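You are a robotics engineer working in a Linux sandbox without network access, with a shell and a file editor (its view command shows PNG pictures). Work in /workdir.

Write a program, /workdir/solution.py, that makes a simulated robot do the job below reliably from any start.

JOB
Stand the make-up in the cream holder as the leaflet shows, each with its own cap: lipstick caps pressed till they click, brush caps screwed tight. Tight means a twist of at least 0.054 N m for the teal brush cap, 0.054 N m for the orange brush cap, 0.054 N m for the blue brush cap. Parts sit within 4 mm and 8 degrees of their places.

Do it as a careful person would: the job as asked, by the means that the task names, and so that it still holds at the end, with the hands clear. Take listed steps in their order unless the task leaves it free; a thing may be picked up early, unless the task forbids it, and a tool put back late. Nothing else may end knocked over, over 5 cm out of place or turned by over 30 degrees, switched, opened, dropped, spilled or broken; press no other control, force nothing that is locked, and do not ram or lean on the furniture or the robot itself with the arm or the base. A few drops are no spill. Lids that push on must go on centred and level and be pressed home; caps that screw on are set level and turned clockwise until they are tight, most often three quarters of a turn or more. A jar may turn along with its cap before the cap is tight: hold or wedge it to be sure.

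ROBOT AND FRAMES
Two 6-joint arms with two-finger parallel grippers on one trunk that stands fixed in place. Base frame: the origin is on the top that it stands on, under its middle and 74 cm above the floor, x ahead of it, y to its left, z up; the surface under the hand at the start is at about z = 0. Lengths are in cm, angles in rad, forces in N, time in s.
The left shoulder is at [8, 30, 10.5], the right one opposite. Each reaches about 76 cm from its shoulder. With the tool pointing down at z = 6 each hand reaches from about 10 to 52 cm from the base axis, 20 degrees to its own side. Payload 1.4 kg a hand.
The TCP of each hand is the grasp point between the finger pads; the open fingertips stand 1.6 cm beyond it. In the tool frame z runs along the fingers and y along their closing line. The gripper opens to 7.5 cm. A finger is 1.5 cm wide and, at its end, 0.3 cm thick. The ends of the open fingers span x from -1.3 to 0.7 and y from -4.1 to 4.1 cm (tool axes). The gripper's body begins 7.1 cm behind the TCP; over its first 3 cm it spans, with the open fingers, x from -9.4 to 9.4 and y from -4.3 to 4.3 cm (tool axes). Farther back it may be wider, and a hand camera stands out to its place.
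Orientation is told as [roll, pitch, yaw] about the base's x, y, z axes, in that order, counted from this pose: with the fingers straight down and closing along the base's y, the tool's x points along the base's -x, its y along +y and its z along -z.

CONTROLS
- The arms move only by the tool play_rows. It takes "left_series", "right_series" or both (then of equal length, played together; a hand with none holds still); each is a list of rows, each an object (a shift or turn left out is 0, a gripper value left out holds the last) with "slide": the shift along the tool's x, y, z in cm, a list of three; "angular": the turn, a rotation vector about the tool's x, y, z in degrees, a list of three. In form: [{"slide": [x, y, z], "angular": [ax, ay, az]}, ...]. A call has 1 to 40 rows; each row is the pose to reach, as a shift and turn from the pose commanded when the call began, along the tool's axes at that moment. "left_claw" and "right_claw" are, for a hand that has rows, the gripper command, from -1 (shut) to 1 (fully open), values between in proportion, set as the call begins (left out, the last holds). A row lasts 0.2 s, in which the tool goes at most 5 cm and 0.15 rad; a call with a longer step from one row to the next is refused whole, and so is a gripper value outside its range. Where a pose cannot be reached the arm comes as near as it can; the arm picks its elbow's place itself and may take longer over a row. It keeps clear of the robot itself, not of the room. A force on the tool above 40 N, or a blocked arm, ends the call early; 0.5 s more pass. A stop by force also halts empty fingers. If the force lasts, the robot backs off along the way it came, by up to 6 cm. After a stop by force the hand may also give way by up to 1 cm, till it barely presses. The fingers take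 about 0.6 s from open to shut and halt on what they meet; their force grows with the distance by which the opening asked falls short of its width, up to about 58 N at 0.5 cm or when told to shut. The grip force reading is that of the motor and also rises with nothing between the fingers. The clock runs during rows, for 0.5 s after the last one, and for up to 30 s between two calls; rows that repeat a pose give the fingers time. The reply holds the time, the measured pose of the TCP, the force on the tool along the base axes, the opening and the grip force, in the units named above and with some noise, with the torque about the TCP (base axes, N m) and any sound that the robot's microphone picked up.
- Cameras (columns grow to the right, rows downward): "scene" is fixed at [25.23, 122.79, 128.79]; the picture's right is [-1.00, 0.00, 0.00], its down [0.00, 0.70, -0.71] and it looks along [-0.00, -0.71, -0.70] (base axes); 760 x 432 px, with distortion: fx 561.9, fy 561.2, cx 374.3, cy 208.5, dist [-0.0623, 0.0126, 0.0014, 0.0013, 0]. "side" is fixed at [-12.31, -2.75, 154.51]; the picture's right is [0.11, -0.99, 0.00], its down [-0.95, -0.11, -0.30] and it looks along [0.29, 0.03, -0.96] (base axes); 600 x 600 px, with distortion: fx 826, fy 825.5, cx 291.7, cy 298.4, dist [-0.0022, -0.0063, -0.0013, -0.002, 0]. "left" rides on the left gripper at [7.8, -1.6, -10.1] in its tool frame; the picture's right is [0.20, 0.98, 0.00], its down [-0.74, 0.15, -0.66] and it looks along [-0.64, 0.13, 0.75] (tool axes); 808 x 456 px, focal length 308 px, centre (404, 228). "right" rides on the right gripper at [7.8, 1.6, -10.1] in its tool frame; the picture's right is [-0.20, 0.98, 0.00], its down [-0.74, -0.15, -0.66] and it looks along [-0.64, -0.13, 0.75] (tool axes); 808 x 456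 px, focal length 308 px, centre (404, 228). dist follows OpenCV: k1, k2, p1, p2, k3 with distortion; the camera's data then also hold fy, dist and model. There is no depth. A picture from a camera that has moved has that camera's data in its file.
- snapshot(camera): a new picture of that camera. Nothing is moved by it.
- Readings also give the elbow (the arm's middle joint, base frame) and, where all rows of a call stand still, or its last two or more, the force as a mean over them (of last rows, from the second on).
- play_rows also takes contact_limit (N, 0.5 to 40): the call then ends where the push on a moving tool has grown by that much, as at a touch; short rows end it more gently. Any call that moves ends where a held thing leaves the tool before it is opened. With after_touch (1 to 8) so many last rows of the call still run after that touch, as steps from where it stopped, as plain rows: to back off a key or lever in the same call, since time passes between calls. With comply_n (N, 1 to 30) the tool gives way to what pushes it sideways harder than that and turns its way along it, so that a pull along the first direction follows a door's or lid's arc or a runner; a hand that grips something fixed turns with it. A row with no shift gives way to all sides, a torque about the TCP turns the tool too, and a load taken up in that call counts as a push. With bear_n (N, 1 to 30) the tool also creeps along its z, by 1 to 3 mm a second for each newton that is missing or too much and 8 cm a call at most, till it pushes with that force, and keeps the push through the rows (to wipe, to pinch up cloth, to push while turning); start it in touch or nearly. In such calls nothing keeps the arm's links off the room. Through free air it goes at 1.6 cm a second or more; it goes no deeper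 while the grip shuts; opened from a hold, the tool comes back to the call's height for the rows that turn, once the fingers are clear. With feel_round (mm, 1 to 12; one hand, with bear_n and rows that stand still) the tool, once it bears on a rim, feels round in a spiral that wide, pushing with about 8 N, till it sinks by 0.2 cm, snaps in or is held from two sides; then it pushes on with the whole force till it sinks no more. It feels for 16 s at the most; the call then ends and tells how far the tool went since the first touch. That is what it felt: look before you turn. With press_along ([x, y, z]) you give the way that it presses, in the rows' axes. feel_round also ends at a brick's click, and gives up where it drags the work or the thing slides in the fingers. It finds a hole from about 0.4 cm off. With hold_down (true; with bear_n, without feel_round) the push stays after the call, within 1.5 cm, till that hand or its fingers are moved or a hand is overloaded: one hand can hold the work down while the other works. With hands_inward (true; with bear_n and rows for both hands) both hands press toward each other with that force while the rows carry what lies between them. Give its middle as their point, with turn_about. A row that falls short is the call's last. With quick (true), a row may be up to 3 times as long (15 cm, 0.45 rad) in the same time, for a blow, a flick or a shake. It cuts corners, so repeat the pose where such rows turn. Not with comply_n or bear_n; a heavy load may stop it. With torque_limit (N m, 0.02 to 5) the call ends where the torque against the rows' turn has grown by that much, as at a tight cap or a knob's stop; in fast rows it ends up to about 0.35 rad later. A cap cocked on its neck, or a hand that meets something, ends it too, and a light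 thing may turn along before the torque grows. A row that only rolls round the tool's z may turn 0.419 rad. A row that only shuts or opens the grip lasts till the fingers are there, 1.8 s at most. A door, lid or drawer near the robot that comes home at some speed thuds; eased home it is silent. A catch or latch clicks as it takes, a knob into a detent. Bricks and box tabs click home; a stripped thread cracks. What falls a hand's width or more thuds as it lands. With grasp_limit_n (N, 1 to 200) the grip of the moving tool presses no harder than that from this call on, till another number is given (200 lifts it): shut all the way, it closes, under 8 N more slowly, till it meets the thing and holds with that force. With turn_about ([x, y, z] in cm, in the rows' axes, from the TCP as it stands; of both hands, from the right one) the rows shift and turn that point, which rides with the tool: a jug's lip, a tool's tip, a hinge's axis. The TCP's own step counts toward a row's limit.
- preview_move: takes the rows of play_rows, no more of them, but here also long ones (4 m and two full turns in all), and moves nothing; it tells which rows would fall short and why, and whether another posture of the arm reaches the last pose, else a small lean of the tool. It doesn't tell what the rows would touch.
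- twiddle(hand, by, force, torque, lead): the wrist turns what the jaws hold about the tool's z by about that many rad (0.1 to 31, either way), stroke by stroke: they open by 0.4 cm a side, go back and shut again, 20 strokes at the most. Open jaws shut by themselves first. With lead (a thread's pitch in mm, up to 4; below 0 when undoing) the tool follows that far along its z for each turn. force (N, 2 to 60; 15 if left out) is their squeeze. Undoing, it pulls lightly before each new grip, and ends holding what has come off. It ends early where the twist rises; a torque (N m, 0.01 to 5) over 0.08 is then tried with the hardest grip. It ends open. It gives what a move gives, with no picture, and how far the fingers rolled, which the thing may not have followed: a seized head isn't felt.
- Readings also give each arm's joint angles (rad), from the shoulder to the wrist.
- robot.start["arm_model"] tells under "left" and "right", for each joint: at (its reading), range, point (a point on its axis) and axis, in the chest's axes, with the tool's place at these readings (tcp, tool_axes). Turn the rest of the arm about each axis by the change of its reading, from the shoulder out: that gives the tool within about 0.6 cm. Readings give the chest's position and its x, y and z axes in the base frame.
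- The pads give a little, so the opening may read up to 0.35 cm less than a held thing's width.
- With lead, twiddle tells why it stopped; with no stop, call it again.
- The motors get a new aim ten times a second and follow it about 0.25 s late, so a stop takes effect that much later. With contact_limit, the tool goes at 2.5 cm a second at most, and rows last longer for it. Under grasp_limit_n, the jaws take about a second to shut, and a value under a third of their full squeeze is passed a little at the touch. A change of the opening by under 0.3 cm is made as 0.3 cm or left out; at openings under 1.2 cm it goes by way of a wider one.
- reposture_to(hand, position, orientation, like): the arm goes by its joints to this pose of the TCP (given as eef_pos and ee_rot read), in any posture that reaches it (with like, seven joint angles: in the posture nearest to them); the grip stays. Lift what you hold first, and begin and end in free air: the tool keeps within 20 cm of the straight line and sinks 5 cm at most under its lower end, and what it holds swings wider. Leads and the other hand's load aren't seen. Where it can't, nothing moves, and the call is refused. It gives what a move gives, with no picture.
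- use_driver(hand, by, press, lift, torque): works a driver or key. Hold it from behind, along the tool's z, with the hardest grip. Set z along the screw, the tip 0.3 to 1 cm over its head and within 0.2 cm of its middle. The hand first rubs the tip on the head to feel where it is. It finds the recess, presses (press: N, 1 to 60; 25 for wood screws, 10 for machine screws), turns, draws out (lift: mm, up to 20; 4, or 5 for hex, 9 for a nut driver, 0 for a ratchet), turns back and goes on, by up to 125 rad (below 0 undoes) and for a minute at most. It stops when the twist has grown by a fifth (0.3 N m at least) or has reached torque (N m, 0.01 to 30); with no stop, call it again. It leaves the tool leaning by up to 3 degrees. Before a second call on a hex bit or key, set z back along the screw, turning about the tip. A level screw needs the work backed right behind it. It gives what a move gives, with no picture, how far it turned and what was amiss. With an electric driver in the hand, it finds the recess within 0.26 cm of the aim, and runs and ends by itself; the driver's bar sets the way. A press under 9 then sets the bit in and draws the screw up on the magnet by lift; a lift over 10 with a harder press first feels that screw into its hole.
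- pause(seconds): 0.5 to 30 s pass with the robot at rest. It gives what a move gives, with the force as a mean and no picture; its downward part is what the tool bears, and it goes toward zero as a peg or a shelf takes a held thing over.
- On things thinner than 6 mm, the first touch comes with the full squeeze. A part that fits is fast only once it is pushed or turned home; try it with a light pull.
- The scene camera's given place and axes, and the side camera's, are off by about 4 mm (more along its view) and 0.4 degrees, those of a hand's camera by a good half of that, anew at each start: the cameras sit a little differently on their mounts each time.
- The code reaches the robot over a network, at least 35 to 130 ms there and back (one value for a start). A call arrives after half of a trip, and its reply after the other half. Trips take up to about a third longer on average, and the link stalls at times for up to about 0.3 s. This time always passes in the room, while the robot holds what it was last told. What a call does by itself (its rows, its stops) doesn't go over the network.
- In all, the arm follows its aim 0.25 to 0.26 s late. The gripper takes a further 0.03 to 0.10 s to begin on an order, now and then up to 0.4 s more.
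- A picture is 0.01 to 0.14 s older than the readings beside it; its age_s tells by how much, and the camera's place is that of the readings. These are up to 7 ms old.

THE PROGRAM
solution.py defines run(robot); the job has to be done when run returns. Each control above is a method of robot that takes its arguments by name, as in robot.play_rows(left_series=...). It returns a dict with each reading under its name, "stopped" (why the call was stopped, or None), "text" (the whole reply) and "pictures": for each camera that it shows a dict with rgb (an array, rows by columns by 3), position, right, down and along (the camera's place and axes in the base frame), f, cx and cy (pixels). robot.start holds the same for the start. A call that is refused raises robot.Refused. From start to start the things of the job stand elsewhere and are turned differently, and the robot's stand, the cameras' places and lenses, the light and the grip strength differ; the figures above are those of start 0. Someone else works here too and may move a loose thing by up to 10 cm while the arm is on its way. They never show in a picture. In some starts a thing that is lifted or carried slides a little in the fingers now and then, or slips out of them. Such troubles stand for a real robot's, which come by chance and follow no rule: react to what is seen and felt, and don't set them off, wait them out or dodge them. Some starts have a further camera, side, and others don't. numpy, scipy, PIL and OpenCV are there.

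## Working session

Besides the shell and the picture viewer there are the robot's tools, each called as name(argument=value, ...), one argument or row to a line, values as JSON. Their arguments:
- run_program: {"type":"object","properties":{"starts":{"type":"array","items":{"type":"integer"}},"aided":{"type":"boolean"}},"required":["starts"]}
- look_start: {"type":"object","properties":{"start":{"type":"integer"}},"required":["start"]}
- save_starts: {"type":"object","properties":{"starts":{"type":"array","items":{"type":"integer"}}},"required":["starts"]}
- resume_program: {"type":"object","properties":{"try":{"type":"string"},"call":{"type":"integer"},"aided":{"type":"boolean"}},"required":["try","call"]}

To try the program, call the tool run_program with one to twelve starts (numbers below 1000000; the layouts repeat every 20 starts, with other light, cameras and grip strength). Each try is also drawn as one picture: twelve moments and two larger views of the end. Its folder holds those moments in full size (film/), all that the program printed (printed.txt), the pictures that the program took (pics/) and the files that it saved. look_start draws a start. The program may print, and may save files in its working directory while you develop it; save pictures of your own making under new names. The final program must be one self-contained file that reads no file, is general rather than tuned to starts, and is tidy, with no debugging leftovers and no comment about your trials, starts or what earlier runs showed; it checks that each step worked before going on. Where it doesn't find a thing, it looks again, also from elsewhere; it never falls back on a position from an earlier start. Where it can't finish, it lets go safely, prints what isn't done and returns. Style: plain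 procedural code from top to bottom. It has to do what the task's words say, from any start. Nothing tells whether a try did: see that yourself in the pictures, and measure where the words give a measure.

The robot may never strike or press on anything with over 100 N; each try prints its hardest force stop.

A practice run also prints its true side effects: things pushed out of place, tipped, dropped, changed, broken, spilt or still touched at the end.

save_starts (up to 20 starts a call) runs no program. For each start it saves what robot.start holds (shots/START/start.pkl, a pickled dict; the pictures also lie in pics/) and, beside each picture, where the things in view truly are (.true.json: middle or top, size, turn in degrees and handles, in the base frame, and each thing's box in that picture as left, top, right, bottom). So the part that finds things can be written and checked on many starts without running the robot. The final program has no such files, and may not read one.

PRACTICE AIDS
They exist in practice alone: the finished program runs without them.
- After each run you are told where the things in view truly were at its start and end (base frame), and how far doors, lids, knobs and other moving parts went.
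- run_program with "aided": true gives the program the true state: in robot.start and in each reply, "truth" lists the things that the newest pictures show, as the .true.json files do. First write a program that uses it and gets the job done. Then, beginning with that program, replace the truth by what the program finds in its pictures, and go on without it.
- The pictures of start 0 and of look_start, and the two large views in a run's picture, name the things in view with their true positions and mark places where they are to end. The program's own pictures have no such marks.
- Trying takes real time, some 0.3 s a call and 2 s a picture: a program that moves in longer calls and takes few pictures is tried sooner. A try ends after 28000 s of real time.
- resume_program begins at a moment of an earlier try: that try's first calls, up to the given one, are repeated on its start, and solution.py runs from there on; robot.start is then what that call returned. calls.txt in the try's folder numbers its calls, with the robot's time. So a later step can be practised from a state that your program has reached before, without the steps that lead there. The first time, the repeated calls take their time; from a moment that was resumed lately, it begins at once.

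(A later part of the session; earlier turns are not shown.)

```bash
cd /workdir && wc -l src/*.py dbg.py build.py && cat build.py && cat src/1_model.py
```

```text
  422 src/1_model.py
  403 src/2_see.py
  173 src/3_move.py
  454 src/4_job.py
   46 dbg.py
    5 build.py
 1503 total
import glob,sys
core=''.join(open(f).read() for f in sorted(glob.glob('/workdir/src/[0-9]_*.py')))
open('/workdir/core.py','w').write(core)
extra=''.join(open(f).read() for f in sys.argv[1:])
open('/workdir/solution.py','w').write(core+extra)
"""Stand the make-up in the holder as the leaflet shows and close each piece with its own cap.

Units are cm, rad and N, and poses are 4 x 4 matrices. The arms' readings are off by degrees, so
one filter estimates the joints' offsets, the camera mounts and the poses of all things by fitting
their outlines to the pictures of the hand cameras. Every move is aimed with that estimate.
"""
import re
from types import SimpleNamespace

import cv2
import numpy as np
from scipy.spatial import ConvexHull

DEG = np.pi / 180
X_AXIS, Y_AXIS, UP = np.eye(3)
HANDS = ('left', 'right')

# The leaflet: each colour's socket, seen from above with the square sockets at the back.
BOTTLES = {'teal': (-5.4, 2.7), 'blue': (5.4, 2.7), 'orange': (0.0, 2.7)}
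LIPSTICKS = {'red': (-5.4, -2.7), 'pink': (0.0, -2.7), 'purple': (5.4, -2.7)}

# The kit's colours in log-chroma space: range of hue in degrees, and usual saturation.
COLOURS = {'teal': (-178, -137, 1.0), 'blue': (-137, -102, 1.0), 'purple': (-102, -45, 0.7),
           'pink': (-40, 11, 0.5), 'red': (11, 42, 1.0), 'orange': (42, 72, 1.0), 'gold': (68, 95, 0.8)}

HOLDER_TOP = 3.0
SOCKET_FLOOR = 1.2
TRAY_FLOOR = 0.4
RACK_TOP = 5.0

# Corners of a finger in the tool frame, y counted outward from its pad.
FINGER = np.array([[0.564, 0, 1.436], [0.51, 0.27, 1.59], [0.525, 0.744, -1.128],
                   [0.521, 2.86, -6.184], [-0.246, 0, 1.849], [-1.802, 0, 0.234],
                   [-5.39, 0.238, -3.798]])
PINCH = np.array([-0.1, 0.0, 1.3])
JOINTS = [0, 1, 3, 4, 5, 6]
BASE_PLAY = 0.14 * DEG
GRAZING = 0.15
EDGE_NOISE = 0.7
EDGE_BIAS = 0.4
TWIST = 0.06

# How far a thing may be off its seat (shift and turn): just after its release, and once it stands there.
RELEASED = [0.05, 0.05, 0.3, 1.5 * DEG, 1.5 * DEG, 2 * DEG]
STANDING = [0.06, 0.06, 0.02, 0.3 * DEG, 0.3 * DEG, 2 * DEG]

job = SimpleNamespace()


class Trouble(Exception):
    """A step didn't work out."""


# ---------------------------------------------------------------- geometry

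def unit(v):
    return v / (np.linalg.norm(v, axis=-1, keepdims=True) + 1e-12)


def pose(shift=(0, 0, 0), turn=(0, 0, 0)):
    T = np.eye(4)
    T[:3, :3] = cv2.Rodrigues(np.array(turn, float))[0]
    T[:3, 3] = shift
    return T


def inverse(T):
    back = np.eye(4)
    back[:3, :3] = T[:3, :3].T
    back[:3, 3] = -T[:3, 3] @ T[:3, :3]
    return back


def apply(T, points):
    return np.asarray(points, float) @ T[:3, :3].T + T[:3, 3]


def difference(A, B):
    """Shift and turn, along the base axes, that take pose A to pose B."""
    return np.r_[B[:3, 3] - A[:3, 3], cv2.Rodrigues(B[:3, :3] @ A[:3, :3].T)[0].ravel()]


def moved(T, step):
    """Pose T after a shift and a turn about its own origin, along the base axes."""
    after = pose(turn=step[3:]) @ T
    after[:3, 3] = T[:3, 3] + step[:3]
    return after


def raised(T, height):
    return pose(height * UP) @ T


def yaw_of(T):
    return np.arctan2(T[1, 0], T[0, 0])


def lean_of(T):
    return np.arccos(np.clip(T[2, 2], -1, 1))


def wrapped(angle, period=2 * np.pi):
    return (angle + period / 2) % period - period / 2


def hull(points):
    """The faces of a convex body, as rows of outward normal and offset."""
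    return np.unique(ConvexHull(points).equations.round(5), axis=0)


def outside(faces, points):
    """How far the points lie outside a convex body."""
    return (points @ faces[:, :3].T + faces[:, 3]).max(-1)


def behind(faces, eye, points):
    """Which points a convex body hides from the eye."""
    start = faces[:, :3] @ eye + faces[:, 3]
    rate = (points - eye) @ faces[:, :3].T
    cut = -start / np.where(abs(rate) < 1e-9, 1e-9, rate)
    enter = np.where(rate < 0, cut, 0).max(1)
    return enter < np.minimum(np.where(rate >= 0, cut, 1).min(1), 1)


# ---------------------------------------------------------------- shapes

def contour(half, z, square, middle=(0, 0), gap=0.14):
    """Points on a level square or circle, and its outward normals there."""
    if square:
        hx, hy = np.broadcast_to(half, 2)
        points, normals = [], []
        for normal, out, side in ((X_AXIS, hx, hy), (Y_AXIS, hy, hx), (-X_AXIS, hx, hy), (-Y_AXIS, hy, hx)):
            along = np.linspace(0.15 - side, side - 0.15, int(2 * round(side, 1) / gap))
            points.append(normal * out + np.outer(along, np.cross(UP, normal)))
            normals.append(np.tile(normal, (len(along), 1)))
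        points, normals = np.vstack(points), np.vstack(normals)
    else:
        angle = np.linspace(0, 2 * np.pi, int(2 * np.pi * round(half, 1) / gap), endpoint=False)
        normals = np.c_[np.cos(angle), np.sin(angle), 0 * angle]
        points = normals * half
    return points + [*middle, z], normals


def prism(colour, half, low, high, square=False, bevel=0.0, ends=(0, 1), sides=True, sheen=0.0):
    """An upright box or cylinder: its convex body and the edges that show in a picture.

    An edge point is a row of place, tangent and the normals of the two faces that meet there.
    A glossy cylinder mirrors its surroundings along its sides, and so looks narrower by its sheen.
    """
    edges = [np.zeros((0, 12))]
    for end in ends:
        points, normals = contour(half - bevel, (low + bevel, high - bevel)[end], square)
        lid = np.tile(UP if end else -UP, (len(points), 1))
        edges.append(np.c_[points, np.cross(UP, normals), lid, normals])
    heights = np.linspace(low + 0.2, high - 0.2, max(2, int(round(high - low, 1) / 0.17)))
    signs = [(1, 1), (1, -1), (-1, 1), (-1, -1)]
    if square:
        corners = np.array(signs) * (half - 0.04)
        for sx, sy in signs * sides:
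            x, y = np.multiply((sx, sy), half - bevel)
            edges.append(np.array([[x, y, z, *UP, sx, 0, 0, 0, sy, 0] for z in heights]))
    else:
        angle = np.arange(12) * np.pi / 6
        corners = np.c_[np.cos(angle), np.sin(angle)] * (half - 0.04)
    faces = hull([[*corner, z] for corner in corners for z in (low + 0.04, high - 0.04)])
    skin = np.vstack([contour(half + 0.1 * square, z, square, gap=0.5)[0] for z in (high, high - 0.7)])
    return SimpleNamespace(colour=colour, half=half, low=low, high=high, square=square, bevel=bevel, sheen=sheen,
                           faces=faces, skin=skin, edges=np.vstack(edges), walls=heights if sides and not square else [])


def marking(colour, half, z, square=False, middle=(0, 0)):
    """A line on a level face, as rows of place, tangent and direction towards its colour."""
    points, normals = contour(half, z, square, middle, gap=0.2 if half > 1 else 0.14)
    return colour, np.c_[points, np.cross(UP, normals), -normals]


def holder_shape():
    rims = [marking('gold', 1.31 if colour == 'orange' else 1.76, HOLDER_TOP, True, at)
            for colour, at in BOTTLES.items()]
    rims += [marking('gold', 1.37, HOLDER_TOP, False, at) for at in LIPSTICKS.values()]
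    block = prism(None, np.array([8.25, 5.25]), 0, HOLDER_TOP, square=True, ends=(), sides=False)
    return dict(kind='holder', parts=[block], marks=rims)


def bottle_shape(colour):
    half, shoulder, pinch = (0.95, 5.6, 3.9) if colour == 'orange' else (1.4, 3.4, 2.6)
    return dict(kind='bottle', width=2 * half, pinch=pinch, marks=[],
                parts=[prism(colour, half, 0, shoulder, square=True, bevel=0.11),
                       prism(None, 0.62, shoulder, shoulder + 1, bevel=0.12)])


def lipstick_shape(colour):
    return dict(kind='lipstick', width=1.62, pinch=3.5,
                marks=[marking(None, 0.82, 2.6), marking(colour, 0.65 if colour == 'pink' else 0.72, 5.21)],
                parts=[prism(colour, 1.0, 0, 2.6, bevel=0.03, sheen=0.05), prism('gold', 0.81, 2.6, 5.2, ends=()),
                       prism(colour, 0.6, 5.2, 6.3, ends=(), sides=False)])


def lid_shape(colour):
    return dict(kind='lid', stand_off=0.2, width=2.0, pinch=2.3, marks=[], parts=[prism(colour, 1.0, 0, 4.2, bevel=0.125)])


def brush_shape(colour):
    stem = 4.3 if colour == 'orange' else 2.1
    return dict(kind='brush', stand_off=0.4, width=1.9, pinch=1.7, marks=[],
                parts=[prism(colour, 0.92, 0, 3.4, bevel=0.125),
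                       prism(None, 0.2, -stem, 0, ends=(), sides=False)])


def outline(thing, eye):
    """The lines of a thing that face the eye: rows of place, tangent and inward direction,
    and for each row the colour on its inner side (None on a crease).

    A flat face seen at a grazing angle mirrors its surroundings, so it counts as background.
    """
    rows, colours = [], []
    for colour, line in thing.marks:
        rows.append(line)
        colours += [colour] * len(line)
    for part in thing.parts:
        place, tangent, first, second = np.split(part.edges, 4, axis=1)
        sight = unit(eye - place)
        slants = np.array([(sight * first).sum(1), (sight * second).sum(1)])
        out = unit(np.cross(tangent, sight))
        out *= np.sign((out * (first + second)).sum(1))[:, None]
        crease = (slants > GRAZING).all(0) & (part.bevel < 0.12)
        place = place + part.bevel * np.where(crease[:, None], unit(first + second), out)
        keep = crease | ((slants > GRAZING * part.square).sum(0) == 1)
        rows.append(np.c_[place, tangent, -out][keep])
        colours += [None if c else part.colour for c in crease[keep]]
        if len(part.walls) and np.hypot(*eye[:2]) > 1.5 * part.half:
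            spread = np.arccos(part.half / np.hypot(*eye[:2]))
            for angle in np.arctan2(eye[1], eye[0]) + np.array([spread, -spread]):
                normal = np.array([np.cos(angle), np.sin(angle), 0])
                side = (part.half - part.sheen) * normal
                rows.append(np.array([[*(side + z * UP), *UP, *-normal] for z in part.walls]))
                colours += [part.colour] * len(part.walls)
    rows = np.vstack(rows)
    length = np.linalg.norm(np.cross(rows[:, 3:6], unit(eye - rows[:, :3])), axis=1)
    keep = np.diff(np.cumsum(length) // 1, prepend=-1) > 0
    return rows[keep], np.array(colours, object)[keep]


def finger_outline(opening):
    """Rows of place, tangent and inward direction on the silhouettes of both fingers."""
    rows = []
    for a, b, count, inward in ((0, 1, 3, -UP), (1, 2, 12, -Y_AXIS), (2, 3, 12, -Y_AXIS),
                                (4, 5, 12, Y_AXIS), (5, 6, 12, Y_AXIS)):
        for share in np.linspace(0.15, 0.72, count):
            place = FINGER[a] + share * (FINGER[b] - FINGER[a]) + opening / 2 * Y_AXIS
            rows.append(np.r_[place, FINGER[b] - FINGER[a], inward])
    return np.vstack([rows, rows * np.tile([1, -1, 1], 3)])


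def finger_bodies(opening):
    """The corners of the convex pieces that make up the fingers and their rail."""
    tip = [[0.56, 0, 1.6], [0.52, 0.28, 1.6], [-0.3, 0, 1.8], [-0.3, 0.28, 1.8], [-1.8, 0, 0.25],
           [-1.8, 0.4, 0.25], [0.56, 0, -1.15], [0.53, 0.75, -1.15], [-3, 0, -1.15], [-3, 0.75, -1.15]]
    root = tip[6:] + [[0.56, 0, -7], [0.53, 3.1, -6.6], [-7.5, 0, -6.2], [-7.5, 2.9, -6.2]]
    rail = np.array([[x, y, z] for x in (-9.4, 1.0) for y in (-5, 5) for z in (-6.4, -10)])
    return [(np.array(piece) + opening / 2 * Y_AXIS) * [1, side, 1]
            for piece in (tip, root) for side in (1, -1)] + [rail]


# ---------------------------------------------------------------- arms

def forward(hand, angles):
    """The tool's pose for these joint angles, and how each joint shifts and turns it."""
    arm = job.arms[hand]
    T, axes, points = np.eye(4), [], []
    for axis, point, change in zip(arm.axes, arm.points, angles - arm.zero):
        axes.append(T[:3, :3] @ axis)
        points.append(apply(T, point))
        step = pose(turn=axis * change)
        step[:3, 3] = point - step[:3, :3] @ point
        T = T @ step
    T = T @ arm.tool
    return T, np.c_[np.cross(axes, T[:3, 3] - points), axes].T


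def solve(hand, target, angles):
    """Joint angles that put the tool at the target, or None where the arm is too short."""
    weight = np.array([1, 1, 1, 20, 20, 20])
    for _ in range(20):
        T, jacobian = forward(hand, angles)
        error = difference(T, target) * weight
        if abs(error).max() < 0.003:
            return angles
        J = jacobian * weight[:, None]
        step = np.linalg.solve(J.T @ J + 0.05 * np.eye(6), J.T @ error)
        angles = angles + step / max(1, abs(step).max() / 0.5)
    return None


def take_reading(reply):
    """Keep the readings of a reply. The first joint's link trails its motor within its play."""
    job.reply = reply
    for hand, arm in job.arms.items():
        roll, pitch, yaw = reply[hand + '_ee_rot']
        read = (pose(reply[hand + '_eef_pos'], yaw * UP) @ pose(turn=pitch * Y_AXIS)
                @ pose(turn=roll * X_AXIS) @ pose(turn=np.pi * Y_AXIS))
        angles = np.array(reply[hand + '_joint angles'])[JOINTS]
        finer = solve(hand, read, angles)
        angles = angles if finer is None else finer
        arm.slack[0] = np.clip(arm.slack[0] - (angles[0] - arm.angles[0]), -BASE_PLAY, BASE_PLAY)
        arm.angles, arm.read, arm.opening = angles, read, reply[hand + '_gripper_width']


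# ---------------------------------------------------------------- the estimate

def new_slot(sigma):
    """Six more numbers in the estimate."""
    size = len(job.state)
    job.state = np.r_[job.state, np.zeros(6)]
    job.cover = np.pad(job.cover, (0, 6))
    slot = np.arange(size, size + 6)
    loosen(slot, sigma)
    return slot


def loosen(slot, sigma, pivot=0.0):
    """Add doubt to six numbers. For a thing, the turns are about a point at some height on its axis."""
    spread = np.eye(6) * sigma
    spread[:3] -= pivot * np.cross(spread[3:].T, UP).T
    job.cover[np.ix_(slot, slot)] += spread @ spread.T


def put(thing, parent, T, sigma):
    """Forget what was known of a thing: it is now at T in the parent's frame, give or take sigma."""
    thing.parent, thing.anchor = parent, T
    job.state[thing.slot] = job.cover[thing.slot] = job.cover[:, thing.slot] = 0
    loosen(thing.slot, sigma, pivot_of(thing))


def pivot_of(thing):
    return thing.pinch if thing.parent in HANDS else 0.0


def where(name, state=None):
    """The estimated true pose of a hand's tool or of a thing."""
    state = job.state if state is None else state
    if name == 'base':
        return np.eye(4)
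    if name in HANDS:
        arm = job.arms[name]
        return foot(name, state) @ forward(name, arm.angles + arm.slack + state[arm.slot])[0]
    thing = job.things[name]
    change = state[thing.slot]
    return where(thing.parent, state) @ thing.anchor @ pose(change[:3], change[3:])


def foot(hand, state):
    """How an arm stands off its given place."""
    arm = job.arms[hand]
    return moved(pose(arm.points[0]), state[arm.foot_slot]) @ pose(-arm.points[0])


def mount(hand, state=None):
    arm = job.arms[hand]
    return moved(arm.mount, (job.state if state is None else state)[arm.mount_slot])


def camera(hand, state=None):
    return where(hand, state) @ mount(hand, state)


def chain(name):
    """A thing and all that it rides on."""
    if name == 'base' or name in HANDS:
        return [name]
    return [name] + chain(job.things[name].parent)


def known():
    return [thing for thing in job.things.values() if thing.parent]


def observe(quantity, value, sigma):
    """Update the estimate with the knowledge that a quantity has this value."""
    before = quantity(job.state)
    slope = np.array([quantity(job.state + 1e-4 * step) - before for step in np.eye(len(job.state))]) / 1e-4
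    gain = job.cover @ slope / (slope @ job.cover @ slope + sigma ** 2)
    job.state = job.state + gain * (value - before)
    job.cover = job.cover - np.outer(gain, slope @ job.cover)


def set_up(robot):
    job.robot, job.state, job.cover = robot, np.zeros(0), np.zeros((0, 0))
    job.arms, job.things, job.far, job.wide = {}, {}, 47.0, 60.0
    for hand, side in zip(HANDS, (1, -1)):
        model, chest = robot.start['arm_model'][hand], np.array(robot.start['chest position'])
        tool = pose(model['tcp'] + chest)
        u, _, vt = np.linalg.svd(np.transpose(model['tool_axes']))
        tool[:3, :3] = u @ vt
        lens = pose([7.75, -1.6 * side, -10.02])
        along = unit(np.array([-0.643, 0.1333 * side, 0.7543]))
        right = unit(np.cross(UP, along)) * -1
        lens[:3, :3] = np.c_[right, np.cross(along, right), along]
        zero = np.array(model['at'])[JOINTS]
        job.arms[hand] = SimpleNamespace(
            side=side, axes=unit(np.array(model['axis'])[JOINTS]), zero=zero, tool=tool, mount=lens,
            points=np.array(model['point'])[JOINTS] + chest, limits=np.array(model['range'])[JOINTS],
            angles=zero, seen_at=zero, slack=np.zeros(6), slot=new_slot(2 * DEG),
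            foot_slot=new_slot([0.4, 0.4, 0.3, DEG, DEG, 0.001]), mount_slot=new_slot([0.22] * 3 + [0.25 * DEG] * 3))
    shapes = {'holder': holder_shape()}
    for colour in BOTTLES:
        shapes[colour + ' bottle'] = bottle_shape(colour)
        shapes[colour + ' brush cap'] = brush_shape(colour)
    for colour in LIPSTICKS:
        shapes[colour + ' lipstick'] = lipstick_shape(colour)
        shapes[colour + ' lipstick cap'] = lid_shape(colour)
    for name, shape in shapes.items():
        job.things[name] = SimpleNamespace(name=name, colour=shape['parts'][0].colour, parent=None,
                                           low=min(part.low for part in shape['parts']),
                                           high=max(part.high for part in shape['parts']),
                                           hand='right' if name.endswith('cap') else 'left', sightings=0,
                                           last=None,
                                           done=False, anchor=None, slot=new_slot(1.0), match=None, **shape)
    job.working, job.clicked = None, False
    take_reading(robot.start)
    for arm in job.arms.values():
        arm.sent = arm.read
```

```bash
cd /workdir && cat src/3_move.py
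```

```text
# ---------------------------------------------------------------- planning

def bearing(hand, point):
    away = point[:2] - job.arms[hand].points[0, :2]
    return np.arctan2(away[1], away[0])


def heading_of(tool):
    return np.arctan2(-tool[0, 1], tool[1, 1])


def tool_at(point, heading, tilt):
    """The tool with its fingertips round a point, leaning by tilt so that they point along heading."""
    return pose(point, heading * UP) @ pose(turn=(np.pi - tilt) * Y_AXIS) @ pose(-PINCH)


def posture(hand, tool):
    """The joint readings that truly put the tool there, and the room left to the joints' limits."""
    arm = job.arms[hand]
    angles = arm.zero.copy()
    ahead = bearing(hand, tool[:3, 3])
    angles[[0, 5]] = np.array([ahead, wrapped(heading_of(tool) - ahead)]) * arm.axes[[0, 5], 2]
    angles = solve(hand, inverse(foot(hand, job.state)) @ tool, angles)
    if angles is None:
        return arm.angles, -1.0
    both = np.array([angles - job.state[arm.slot], angles])
    return both[0], min((both - arm.limits[:, 0]).min(), (arm.limits[:, 1] - both).min())


def within_reach(hand, tool):
    """The tool's pose, leaned outward as far as the wrist needs it."""
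    axis, lean = pose(turn=bearing(hand, tool[:3, 3]) * UP)[:3, 1], 0.0
    while lean < 40 * DEG:
        leaned = moved(tool, np.r_[0, 0, 0, -lean * axis])
        room = posture(hand, leaned)[1]
        if room > 1.0 * DEG:
            return leaned
        lean += np.clip(0.8 * (2 * DEG - room), DEG, 6 * DEG)
    raise Trouble('a pose is out of reach')


def gripper(hand, opening):
    """Corners and faces of the convex pieces of a gripper with its camera."""
    box = np.array([[x, y, z] for x in (-2.4, 2.4) for y in (-2.4, 2.4) for z in (0.3, -3)])
    pieces = finger_bodies(opening) + [apply(job.arms[hand].mount, box)]
    return np.vstack(pieces), [hull(piece) for piece in pieces]


def clutter(*but):
    """Points on the upper edges of all things, but for the named ones."""
    return np.vstack([apply(where(thing.name), part.skin) for thing in known() for part in thing.parts
                      if thing.name not in but and chain(thing.name)[-1] == 'base'] + [[[0, 0, -9]]])


def clearance(tool, body, points):
    """How far the gripper keeps from these points and from what stands behind and beside the trays."""
    corners, pieces = body
    x, y, z = apply(tool, corners).T
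    local = apply(inverse(tool), points)
    return min(min(outside(faces, local).min() for faces in pieces), z.min(),
               (job.far + 5 + 0.3 * z - x).min(), np.maximum(job.wide - y, z - 8.5).min())


def awkwardness(hand, tools, body, points):
    """The cost of taking the tool through these poses; the first one is the lowest."""
    room = min(posture(hand, tool)[1] for tool in tools)
    gap = min(clearance(tool, body, points) for tool in tools)
    turn = wrapped(heading_of(tools[0]) - bearing(hand, tools[0][:3, 3]))
    return (max(6 - room / DEG, 0) ** 2 / 20 + 20 * (room < 0) + max(1.2 - gap, 0) ** 2 * 3 + 10 * (gap < 0.15)
            + 0.4 * turn ** 2)


def headings(hand, thing, T):
    """The headings from which the fingers can hold a thing that stands at T."""
    ahead = bearing(hand, T[:3, 3])
    if thing.kind == 'bottle':
        return ahead + wrapped(yaw_of(T) - ahead, np.pi / 2) + np.pi / 2 * np.arange(-1, 2)
    return ahead + np.arange(-90, 91, 15) * DEG


# ---------------------------------------------------------------- moving

def play(hand, readings, start=None, **options):
    """Play rows that lead to these readings of the tool's pose, from the present or a given one.

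    Tells why the call was stopped, and the number of the row that fell short (0 if none did).
    """
    arm = job.arms[hand]
    back = inverse(arm.read if start is None else start)
    steps = [difference(np.eye(4), back @ reading) for reading in readings]
    rows = [{'slide': step[:3].tolist(), 'angular': (step[3:] / DEG).tolist()} for step in steps]
    if 'opening' in options:
        options[hand + '_claw'] = float(np.clip(options.pop('opening') / 3.75 - 1, -1, 1))
    reply = job.robot.play_rows(**{hand + '_series': rows}, **options)
    take_reading(reply)
    short = re.search(r'out of reach.*?row (\d+)', reply['text'])
    arm.sent = arm.read if reply['stopped'] or short else arm.sent @ back @ readings[-1]
    job.clicked |= any(sound in reply.get('heard', '') for sound in ('snap', 'click'))
    return (reply['stopped'] or '').split(';')[0], int(short.group(1)) if short else 0


def play_through(hand, readings, **options):
    """Go through these readings in rows of a length that the robot takes."""
    for _ in range(12):
        rows = []
        for before, after in zip([job.arms[hand].read] + readings, readings):
            way = difference(before, after)
            count = int(max(np.linalg.norm(way[:3]) / 4.5, np.linalg.norm(way[3:]) / 0.13)) + 1
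            rows += [moved(before, way * (k + 1) / count) for k in range(count)]
        stopped, short = play(hand, rows[:38] + rows[:38][-1:], **options)
        if stopped:
            raise Trouble(stopped)
        readings = rows[short or 38:]
        if not readings:
            return
    raise Trouble('the way is out of reach')


def go_back(hand, sent):
    """Return to an earlier command, which also takes off any push built up since."""
    arm = job.arms[hand]
    way = difference(arm.read, arm.read @ inverse(arm.sent) @ sent)
    count = int(np.linalg.norm(way[:3]) / 0.7) + 2
    play_through(hand, [moved(arm.read, way * (k + 1) / count) for k in range(count)])


def reading_for(hand, tool):
    return forward(hand, posture(hand, tool)[0])[0]


def glide(hand, *tools, pace=3.0, **options):
    """Take the tool in straight lines through these poses."""
    readings, start = [], where(hand)
    for tool in tools:
        way = difference(start, tool)
        count = int(max(np.linalg.norm(way[:3]) / pace, np.linalg.norm(way[3:]) / 0.11) * 1.3) + 1
        for share in np.arange(1, count + 1) / count:
            eased = share - np.sin(2 * np.pi * share) / 25
            readings.append(reading_for(hand, within_reach(hand, moved(start, eased * way))))
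        start = tool
    play_through(hand, readings, **options)


def settle(hand, tool):
    """Come to rest at a pose nearby. A dying wiggle of all joints takes out their friction."""
    angles = posture(hand, tool)[0] - job.arms[hand].slack
    wiggle = np.array([0.7, 1, -1, 1, 1, 1]) * DEG
    sizes = (0, 0.5, -0.45, 0.4, -0.35, 0.3, -0.25, 0.2, -0.15, 0.1, -0.05, 0)
    play_through(hand, [forward(hand, angles + size * wiggle)[0] for size in sizes])


def set_opening(hand, opening, **options):
    play(hand, [job.arms[hand].read] * 2, opening=opening, **options)


def held(hand):
    return next((thing for thing in known() if thing.parent == hand), None)


def travel(hand, tool, **options):
    """Go up, over all that stands near the way, and down to a pose."""
    start, thing = where(hand), held(hand)
    hang = 2.0
    if thing:
        hang = max(hang, start[2, 3] - apply(where(thing.name), thing.low * UP)[2])
    line = np.linspace(start[:2, 3], tool[:2, 3], 20)
    points = clutter()
    near = np.linalg.norm(points[:, None, :2] - line, axis=2).min(1) < 9
    height = max(points[near, 2].max(initial=RACK_TOP) + 1.8 + hang, tool[2, 3])
    stops = [raised(start, max(height - start[2, 3], 0)), raised(tool, height - tool[2, 3]), tool]
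    glide(hand, *stops, **options)
```

```bash
cd /workdir && cat src/2_see.py
```

```text
# ---------------------------------------------------------------- pictures

def develop(picture):
    """A picture with the colour cast taken out against the grey gripper, and its lens."""
    rgb = picture['rgb'].astype(np.float32)
    grey = rgb[400:450, 260:550].mean((0, 1))
    rgb *= grey.mean() / grey * 70 / max(np.median(rgb), 20)
    return SimpleNamespace(rgb=rgb, smooth=cv2.GaussianBlur(rgb, (0, 0), 0.8), maps={},
                           focus=picture['f'], centre=np.array([picture['cx'], picture['cy']]) - 0.5)


def chroma(rgb, colour):
    """The pixels' tints as complex numbers, turned so that a colour's hue lies on the real axis."""
    red, green, blue = np.moveaxis(np.log(np.maximum(rgb, 0) + 6), -1, 0)
    tint = 0.866 * (red - green) + 1j * ((red + green) / 2 - blue)
    return tint * np.exp(-0.5j * DEG * sum(COLOURS[colour][:2]))


def likeness(rgb, colour):
    """How strongly pixels show a colour."""
    if colour == 'dark':
        return -np.log(np.maximum(rgb, 0) + 6).mean(-1)
    low, high, saturation = COLOURS[colour]
    tint = chroma(rgb, colour)
    inside = (high - low) / 2 - abs(np.angle(tint)) / DEG
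    return abs(tint) / saturation * np.clip(0.5 + inside / 8, 0, 1)


def colour_map(view, colour):
    if colour not in view.maps:
        view.maps[colour] = likeness(view.smooth, colour).astype(np.float32)
    return view.maps[colour]


def sample(image, pixels):
    at = pixels.astype(np.float32)
    return cv2.remap(image, at[..., 0], at[..., 1], cv2.INTER_LINEAR, borderMode=cv2.BORDER_REPLICATE)


def project(view, points):
    """Pixels of points given in the camera's frame."""
    return view.focus * points[..., :2] / np.maximum(points[..., 2:], 0.5) + view.centre


def in_frame(view, pixels, margin=5):
    return ((pixels > margin) & (pixels < np.array(view.rgb.shape[1::-1]) - 1 - margin)).all(-1)


def draw(view, T, rows):
    """Pixels of outline rows whose frame is T from the camera, and inward normals in the picture."""
    pixels = project(view, apply(T, rows[:, :3]))
    tangent = unit(project(view, apply(T, rows[:, :3] + 0.01 * rows[:, 3:6])) - pixels)
    inward = project(view, apply(T, rows[:, :3] + 0.01 * rows[:, 6:])) - pixels
    normal = tangent[:, ::-1] * [1, -1]
    return pixels, normal * np.where((normal * inward).sum(1) < 0, -1, 1)[:, None]


def screens(hand):
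    """Name, colour and faces, in the camera's frame, of all bodies that may hide something from it."""
    to_camera = inverse(camera(hand))
    bodies = []
    for other in HANDS:
        for corners in finger_bodies(job.arms[other].opening):
            faces = hull(apply(to_camera @ where(other), corners))
            bodies.append((other, 'grey', faces - [0, 0, 0, 0.09 if other == hand else 1.0]))
    for thing in known():
        back = inverse(to_camera @ where(thing.name))
        bodies += [(thing.name, part.colour or 'grey', part.faces @ back) for part in thing.parts]
    return bodies


def visible(view, thing, T, bodies):
    """The outline rows and colours that the camera sees of a thing at T, and their share of all.

    An edge doesn't show behind another body, nor in front of one that has its own colour.
    """
    eye = inverse(T)[:3, 3]
    rows, colours = outline(thing, eye)
    keep = ~np.any([behind(part.faces, eye, rows[:, :3]) for part in thing.parts], 0)
    points, beyond = apply(T, rows[:, :3]), 2 * apply(T, rows[:, :3] - 0.08 * unit(rows[:, 6:]))
    others = [(colour, faces) for name, colour, faces in bodies if name != thing.name]
    for colour, faces in others:
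        if colour in colours:
            keep &= (colours != colour) | ~behind(faces, np.zeros(3), beyond) | behind(faces, np.zeros(3), points)
    whole = keep.sum()
    keep &= (points[:, 2] > 3) & (points[:, 2] < 45) & in_frame(view, project(view, points))
    for colour, faces in others:
        keep[keep] = ~behind(faces, np.zeros(3), points[keep])
    return rows[keep], colours[keep], keep.sum() / max(whole, 1)


def snap(view, pixels, normals, colours, reach):
    """The shift in the picture that lays an outline best on its colours, and how well (0 to 1)."""
    steps = np.arange(-reach, reach + 1, 1.0 + (reach > 16))
    shifts = np.stack(np.meshgrid(steps, steps), -1).reshape(-1, 2)
    total, count = np.zeros(len(shifts)), 0
    for colour in set(colours) - {None}:
        own = colours == colour
        at, step = shifts[:, None] + pixels[own], 1.5 * normals[own]
        rise = sample(colour_map(view, colour), at + step) - sample(colour_map(view, colour), at - step)
        total += np.tanh(rise / 0.25).clip(-0.3).sum(1)
        count += own.sum()
    score = total / max(count, 1)
    best = np.argmax(score - 0.06 * (shifts ** 2).sum(1) / reach ** 2)
    return shifts[best], score[best]


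def find_edges(view, pixels, normals, colours, reach):
    """For each outline pixel, the edge nearby along its normal, and whether there is one."""
    steps = np.arange(-reach - 2, reach + 2.1, 0.5)
    line = pixels[:, None] + steps[:, None] * normals[:, None]
    aside = (normals[:, ::-1] * [1, -1])[:, None]
    profile = sum(sample(view.rgb, line + k * aside) for k in (-1, 0, 1)) / 3
    change = profile[:, 4:] - profile[:, :-4]
    grey = change.mean(-1, keepdims=True)
    slope = np.sqrt((grey ** 2)[..., 0] + 2 * ((change - grey) ** 2).sum(-1))
    middle = slope[:, 2:-2]
    valid = (middle >= slope[:, 1:-3]) & (middle > slope[:, 3:-1]) & (middle > 5)
    worth = np.sqrt(middle) * np.exp(-0.7 * (steps[4:-4] / reach) ** 2)
    for colour in set(colours) - {None}:
        own = colours == colour
        shown = likeness(profile[own], colour)
        rise = shown[:, 8:] - shown[:, :-8]
        if colour in COLOURS:
            shown = chroma(profile[own], colour).real / COLOURS[colour][2]
            rise = np.maximum(rise, 0.7 * (shown[:, 8:] - shown[:, :-8]))
        valid[own] &= rise > 0.07
        worth[own] *= np.sqrt(rise.clip(0, 0.5))
    peak = np.argmax(worth * valid, 1)
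    index = np.arange(len(peak))
    around = slope[index[:, None], peak[:, None] + np.arange(5)]
    weight = np.maximum(around - np.maximum(around[:, :1], around[:, -1:]).clip(None, 0.9 * around[:, 2:3]), 0)
    offset = steps[4:-4][peak] + weight @ np.linspace(-1, 1, 5) / (weight.sum(1) + 1e-9)
    return pixels + offset[:, None] * normals, valid[index, peak]


def sensitivity(view, frame, points, slots, state):
    """How the pixels of points move with each number of the estimate."""
    pixels = project(view, apply(frame(state), points))
    columns = []
    for slot in slots:
        nudged = state.copy()
        nudged[slot] += 1e-4
        columns.append((project(view, apply(frame(nudged), points)) - pixels) / 1e-4)
    return np.stack(columns, -1)


def fit(view, frame, rows, colours, slots, shift, reaches):
    """Update the estimate so that an outline, in a frame that depends on it, lies on the edges.

    Tells the share of the outline that matches, and how far the estimate had to give (in sigmas).
    """
    before, spread = job.state[slots], job.cover[np.ix_(slots, slots)]
    prior = np.linalg.inv(spread)
    state = job.state.copy()
    for reach in reaches:
        pixels, normals = draw(view, frame(state), rows)
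        edges, found = find_edges(view, pixels + shift, normals, colours, reach)
        miss = ((edges - pixels) * normals).sum(1)
        doubt = (miss - normals @ shift) / (0.15 * reach ** 1.5)
        weight = found / (1 + doubt ** 2) / (1 + len(miss) / 150) / EDGE_NOISE ** 2
        J = (sensitivity(view, frame, rows[:, :3], slots, state) * normals[..., None]).sum(1)
        weighted = (J - weight @ J / (weight.sum() + EDGE_BIAS ** -2)).T * weight
        information = prior + weighted @ J
        state[slots] += np.linalg.solve(information, prior @ (before - state[slots]) + weighted @ miss)
        shift = np.zeros(2)
    change, gain = state[slots] - before, job.cover[:, slots] @ prior
    job.state = job.state + gain @ change
    job.cover = job.cover - gain @ (spread - np.linalg.inv(information)) @ gain.T
    job.cover = (job.cover + job.cover.T) / 2
    return np.mean(found & (abs(miss) < 1.0)), np.sqrt(change @ prior @ change)


def remember():
    return job.state.copy(), job.cover.copy(), [(thing.parent, thing.anchor) for thing in job.things.values()]


def recall(memory):
    job.state, job.cover = memory[0].copy(), memory[1].copy()
    for thing, (parent, anchor) in zip(job.things.values(), memory[2]):
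        thing.parent, thing.anchor = parent, anchor


def take_picture(hand):
    """A new picture. The joints' offsets may have drifted with the way gone since the last one."""
    arm = job.arms[hand]
    way = abs(arm.angles - arm.seen_at)
    loosen(arm.slot, DEG * (0.03 + 0.08 * np.tanh(way / 0.01) + 0.35 * np.tanh(np.linalg.norm(way))))
    arm.seen_at = arm.angles
    view = develop(job.robot.snapshot(camera=hand)['pictures'][hand])
    view.hand = hand
    return view


def fit_mount(hand, view):
    """Find how the camera sits on its mount from the outline of the fingers."""
    arm = job.arms[hand]
    rows = finger_outline(arm.opening)
    before, results = remember(), []
    for reaches in ((12, 8, 5, 3, 2, 2), (22, 16, 12, 8, 5, 3, 2, 2), (6, 4, 3, 2, 2)):
        recall(before)
        match, _ = fit(view, lambda state: inverse(mount(hand, state)), rows,
                       np.full(len(rows), 'dark', object), arm.mount_slot, np.zeros(2), reaches)
        results.append((match, remember()))
    match, best = max(results, key=lambda result: result[0])
    recall(best)
    return match


def fit_thing(view, thing, bodies, reaches=(4, 3, 2, 2, 2)):
    """Fit a thing near its expected pose. Tells its match (None if out of sight) and the surprise."""
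    def frame(state):
        return inverse(camera(view.hand, state)) @ where(thing.name, state)

    rows, colours, share = visible(view, thing, frame(job.state), bodies)
    if share < 0.25 or len(rows) < (12 if thing.parent in HANDS else 20):
        return None, 0.0
    family = chain(thing.name)
    slots = [job.things[name].slot for name in family[:-1]]
    if family[-1] != view.hand:
        slots += [np.r_[arm.slot, arm.foot_slot] for name, arm in job.arms.items() if name in (view.hand, family[-1])]
    slots = np.concatenate(slots)
    J = sensitivity(view, frame, rows[:, :3].mean(0), slots, job.state)
    doubt = np.sqrt(np.trace(J @ job.cover[np.ix_(slots, slots)] @ J.T))
    shift, score = snap(view, *draw(view, frame(job.state), rows), colours, int(min(5 + 3 * doubt, 30)))
    if score < 0.2:
        return 0.0, 0.0
    return fit(view, frame, rows, colours, slots, shift, reaches)


def holder_guesses(view):
    """Poses of the holder at which its gold rims agree with the picture."""
    step, corner = 0.25, np.array([5.0, -40.0])
    grid = np.stack(np.meshgrid(np.arange(220), np.arange(320), indexing='ij'), -1) * step + corner
    pixels = project(view, apply(inverse(camera(view.hand)), np.dstack([grid, 0 * grid[..., 0] + HOLDER_TOP])))
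    gold = sample(colour_map(view, 'gold').clip(0, 0.9), pixels) * in_frame(view, pixels, 0)
    gold = cv2.morphologyEx(gold.astype(np.float32), cv2.MORPH_TOPHAT, np.ones((5, 5)))
    rims = np.vstack([line[:, :3] + 0.15 * line[:, 6:] for _, line in job.things['holder'].marks])
    guesses = []
    for yaw in np.arange(0, 360, 5) * DEG:
        kernel = np.zeros((81, 81), np.float32)
        np.add.at(kernel, tuple((apply(pose(turn=yaw * UP), rims)[:, :2].T / step + 40.5).astype(int)), 1)
        kernel = cv2.GaussianBlur(kernel, (0, 0), 1.6) - cv2.GaussianBlur(kernel, (0, 0), 5)
        score = cv2.filter2D(gold, -1, kernel, borderType=cv2.BORDER_CONSTANT)
        guesses.append((score.max(), yaw, grid.reshape(-1, 2)[score.argmax()]))
    peaks = [guess for i, guess in enumerate(guesses) if guess[0] >= max(guesses[i - 1][0], guesses[i - 71][0])]
    return [pose([*at, 0], yaw * UP) for _, yaw, at in sorted(peaks, key=lambda guess: -guess[0])[:4]]


def standing_guesses(view, thing, floor):
    """Poses on a floor at which a thing would show its colours, with none of them beside it."""
    grid = np.stack(np.meshgrid(np.arange(10, job.far, 0.3), np.arange(-54, 54, 0.3), [floor], indexing='ij'), -1)[:, :, 0]
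    eye = camera(view.hand)
    aside = unit(np.cross(grid - eye[:3, 3], UP))

    def shown(colour, points):
        pixels = project(view, apply(inverse(eye), points))
        return sample(colour_map(view, colour).clip(0, 0.7), pixels) * in_frame(view, pixels, 0)

    score = 0
    for part in thing.parts:
        if part.colour in COLOURS:
            middle = grid + (part.low + part.high) / 2 * UP
            inside = sum(shown(part.colour, grid + z * UP + k * part.half * aside)
                         for z in np.linspace(part.low, part.high, 4) for k in (-0.5, 0.5)) / 8
            score = score + np.sqrt(inside) - sum(
                shown(part.colour, middle + k * (1.3 * part.half + 0.5) * aside) for k in (-1, 1)) / 2
    score = cv2.GaussianBlur(score.astype(np.float32), (0, 0), 1)
    peaks = (score == cv2.dilate(score, np.ones((9, 9)))) & (score > max(0.35, 0.6 * score.max()))
    yaws = np.arange(4) * np.pi / 8 if thing.kind == 'bottle' else [0]
    return [pose(at, yaw * UP) for at in grid[peaks][np.argsort(-score[peaks])[:4]] for yaw in yaws]


def has_colour(view, thing, bodies):
    """Whether the uppermost coloured part of a thing shows its colour (None where it is hidden).

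    The glossy base of a lipstick mirrors its surroundings, so its stick is what tells.
    """
    if thing.kind == 'holder':
        return True
    part = [part for part in thing.parts if part.colour == thing.colour][-1]
    T = inverse(camera(view.hand)) @ where(thing.name)
    front = unit(inverse(T)[:3, 3] * [1, 1, 0])
    points = apply(T, [z * UP + part.half * (0.4 * front + k * np.cross(UP, front))
                       for z in np.linspace(part.low, part.high, 7)[2:5] for k in (-0.4, 0, 0.4)])
    shown = in_frame(view, project(view, points))
    for name, _, faces in bodies:
        shown &= name == thing.name or ~behind(faces, np.zeros(3), points)
    if shown.sum() < 6:
        return None
    tint = chroma(np.median(sample(view.smooth, project(view, points[shown])[None])[0], 0), thing.colour)
    low, high, saturation = COLOURS[thing.colour]
    return bool(abs(np.angle(tint)) < (high - low) / 2 * DEG
                and abs(tint) > saturation * (0.6 if thing.kind == 'lipstick' else 0.25))


def plausible(thing, spot):
    """Whether a thing may be there: near where it was or else on its side, and not inside another."""
    if any(other.match and other.parent == 'base' and np.hypot(*(where(other.name)[:2, 3] - spot)) < 1.5
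           for other in known() if other is not thing):
        return False
    if thing.last is not None:
        return np.hypot(*(spot - thing.last)) < 16
    return thing.kind == 'holder' or (spot[1] - where('holder')[1, 3]) * job.arms[thing.hand].side > 0


def search(view, thing):
    """Look for a loose thing all over a picture. Where it isn't found, nothing changes."""
    before, results = remember(), [(0.0, 0.0, remember())]
    bodies = [body for body in screens(view.hand) if thing.name not in chain(body[0])]
    if thing.kind == 'holder':
        guesses, sigma, reaches = holder_guesses(view), [2, 2, 0.02], (10, 8, 6, 4, 3, 2, 2)
    else:
        floor = RACK_TOP if thing.kind == 'brush' else TRAY_FLOOR
        guesses, reaches = standing_guesses(view, thing, floor), (5, 4, 3, 2, 2)
        sigma = [0.5, 0.5, 0.1 if thing.last is None else 0.3]
    for guess in guesses:
        if not plausible(thing, guess[:2, 3]):
            continue
        recall(before)
        put(thing, 'base', guess, sigma + [0.002, 0.002, 0.2 if thing.kind in ('holder', 'bottle') else 0.002])
        match, surprise = fit_thing(view, thing, bodies, reaches)
        share = visible(view, thing, inverse(camera(view.hand)) @ where(thing.name), bodies)[2]
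        if match and match > 0.6 and share > 0.7 and has_colour(view, thing, bodies):
            results.append((match * (1 + share) - 0.02 * surprise, match, remember()))
    _, thing.match, best = max(results, key=lambda result: result[0])
    recall(best)
    return bool(thing.match)


def follow(view, thing):
    """Fit a known thing; if that fails, allow that it has shifted. Keeps its match in the thing."""
    before, results = remember(), []
    bodies, is_held = screens(view.hand), thing.parent == view.hand
    for freedom in (0, 1):
        recall(before)
        if freedom and thing.parent in job.things:
            put(thing, *seat_of(thing), play_of(thing))
        else:
            loosen(thing.slot, freedom * play_of(thing), pivot_of(thing))
        thing.match, surprise = fit_thing(view, thing, bodies, (6,) * freedom + (4, 3, 2, 2, 2))
        if thing.match is None or (thing.match > (0.76 if is_held else 0.62) and surprise < 4.5):
            return
        results.append((thing.match - 0.04 * max(surprise - 4.5, 0) - 0.08 * freedom, remember()))
    if is_held:
        recall(before)
        fit_grip(view, thing, inverse(where(view.hand)) @ where(thing.name))
        results.append((thing.match - 0.08, remember()))
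    thing.match, best = max(results, key=lambda result: result[0])
    if thing.match < 0.42:
        thing.match, best = 0.0, before
    recall(best)


def fit_grip(view, thing, grip):
    """Find afresh how a thing sits in the fingers, trying several distances from the camera and leans."""
    before, results = remember(), []
    bodies, pinch = screens(view.hand), apply(grip, thing.pinch * UP)
    sight = unit(pinch - mount(view.hand)[:3, 3]) * [1, 0, 1]
    for depth in (0, -0.3, 0.3, -0.6, 0.6):
        for lean in (0, -3 * DEG, 3 * DEG):
            recall(before)
            put(thing, view.hand, pose(pinch + depth * sight, lean * Y_AXIS) @ pose(-pinch) @ grip,
                [0.25, 0.03, 0.25, 0.5 * DEG, 1.5 * DEG, 0.3 * DEG])
            match, surprise = fit_thing(view, thing, bodies)
            results.append(((match or 0) - 0.05 * abs(depth) - 0.3 * abs(lean) - 0.01 * surprise, match or 0, remember()))
    _, thing.match, best = max(results, key=lambda result: result[0])
    recall(best)


def play_of(thing):
    """How a thing may shift unnoticed: in the fingers, on the table or in its seat."""
    if thing.parent in HANDS:
        return np.array([0.1, 0.03, 0.5, 0.02, 0.1, 0.01])
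    if thing.parent == 'base':
        return np.array([0.6, 0.6, 0.01, 0, 0, 0.1 * (thing.kind in ('holder', 'bottle'))])
    return np.array([0.06, 0.06, 0.05 if thing.done and thing.parent == 'holder' else 0.4, 0.03, 0.03, 0.03])


def look(hand, wanted=()):
    """Take a picture and fit all things to it. Loose things that aren't in their places, and
    wanted ones that aren't known yet, are searched for."""
    view = take_picture(hand)
    eye = camera(hand)[:3, 3]
    for thing in sorted(known(), key=lambda thing: (thing.kind != 'holder',
                                                    np.linalg.norm(where(thing.name)[:3, 3] - eye))):
        loosen(thing.slot, 0.02 * play_of(thing), pivot_of(thing))
        follow(view, thing)
        if thing.match and thing.parent == 'base' and has_colour(view, thing, screens(hand)) is False:
            note('WRONG COLOUR', thing.name)
            thing.match = 0.0
        if thing.match == 0 and thing.parent == 'base' and search(view, thing):
            print(f'The {thing.name} has been moved.')
    for thing in wanted:
        if not thing.parent:
            search(view, thing)
    for thing in known():
        if thing.match:
            thing.sightings += 1
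            thing.last = where(thing.name)[:2, 3]
    return view
```

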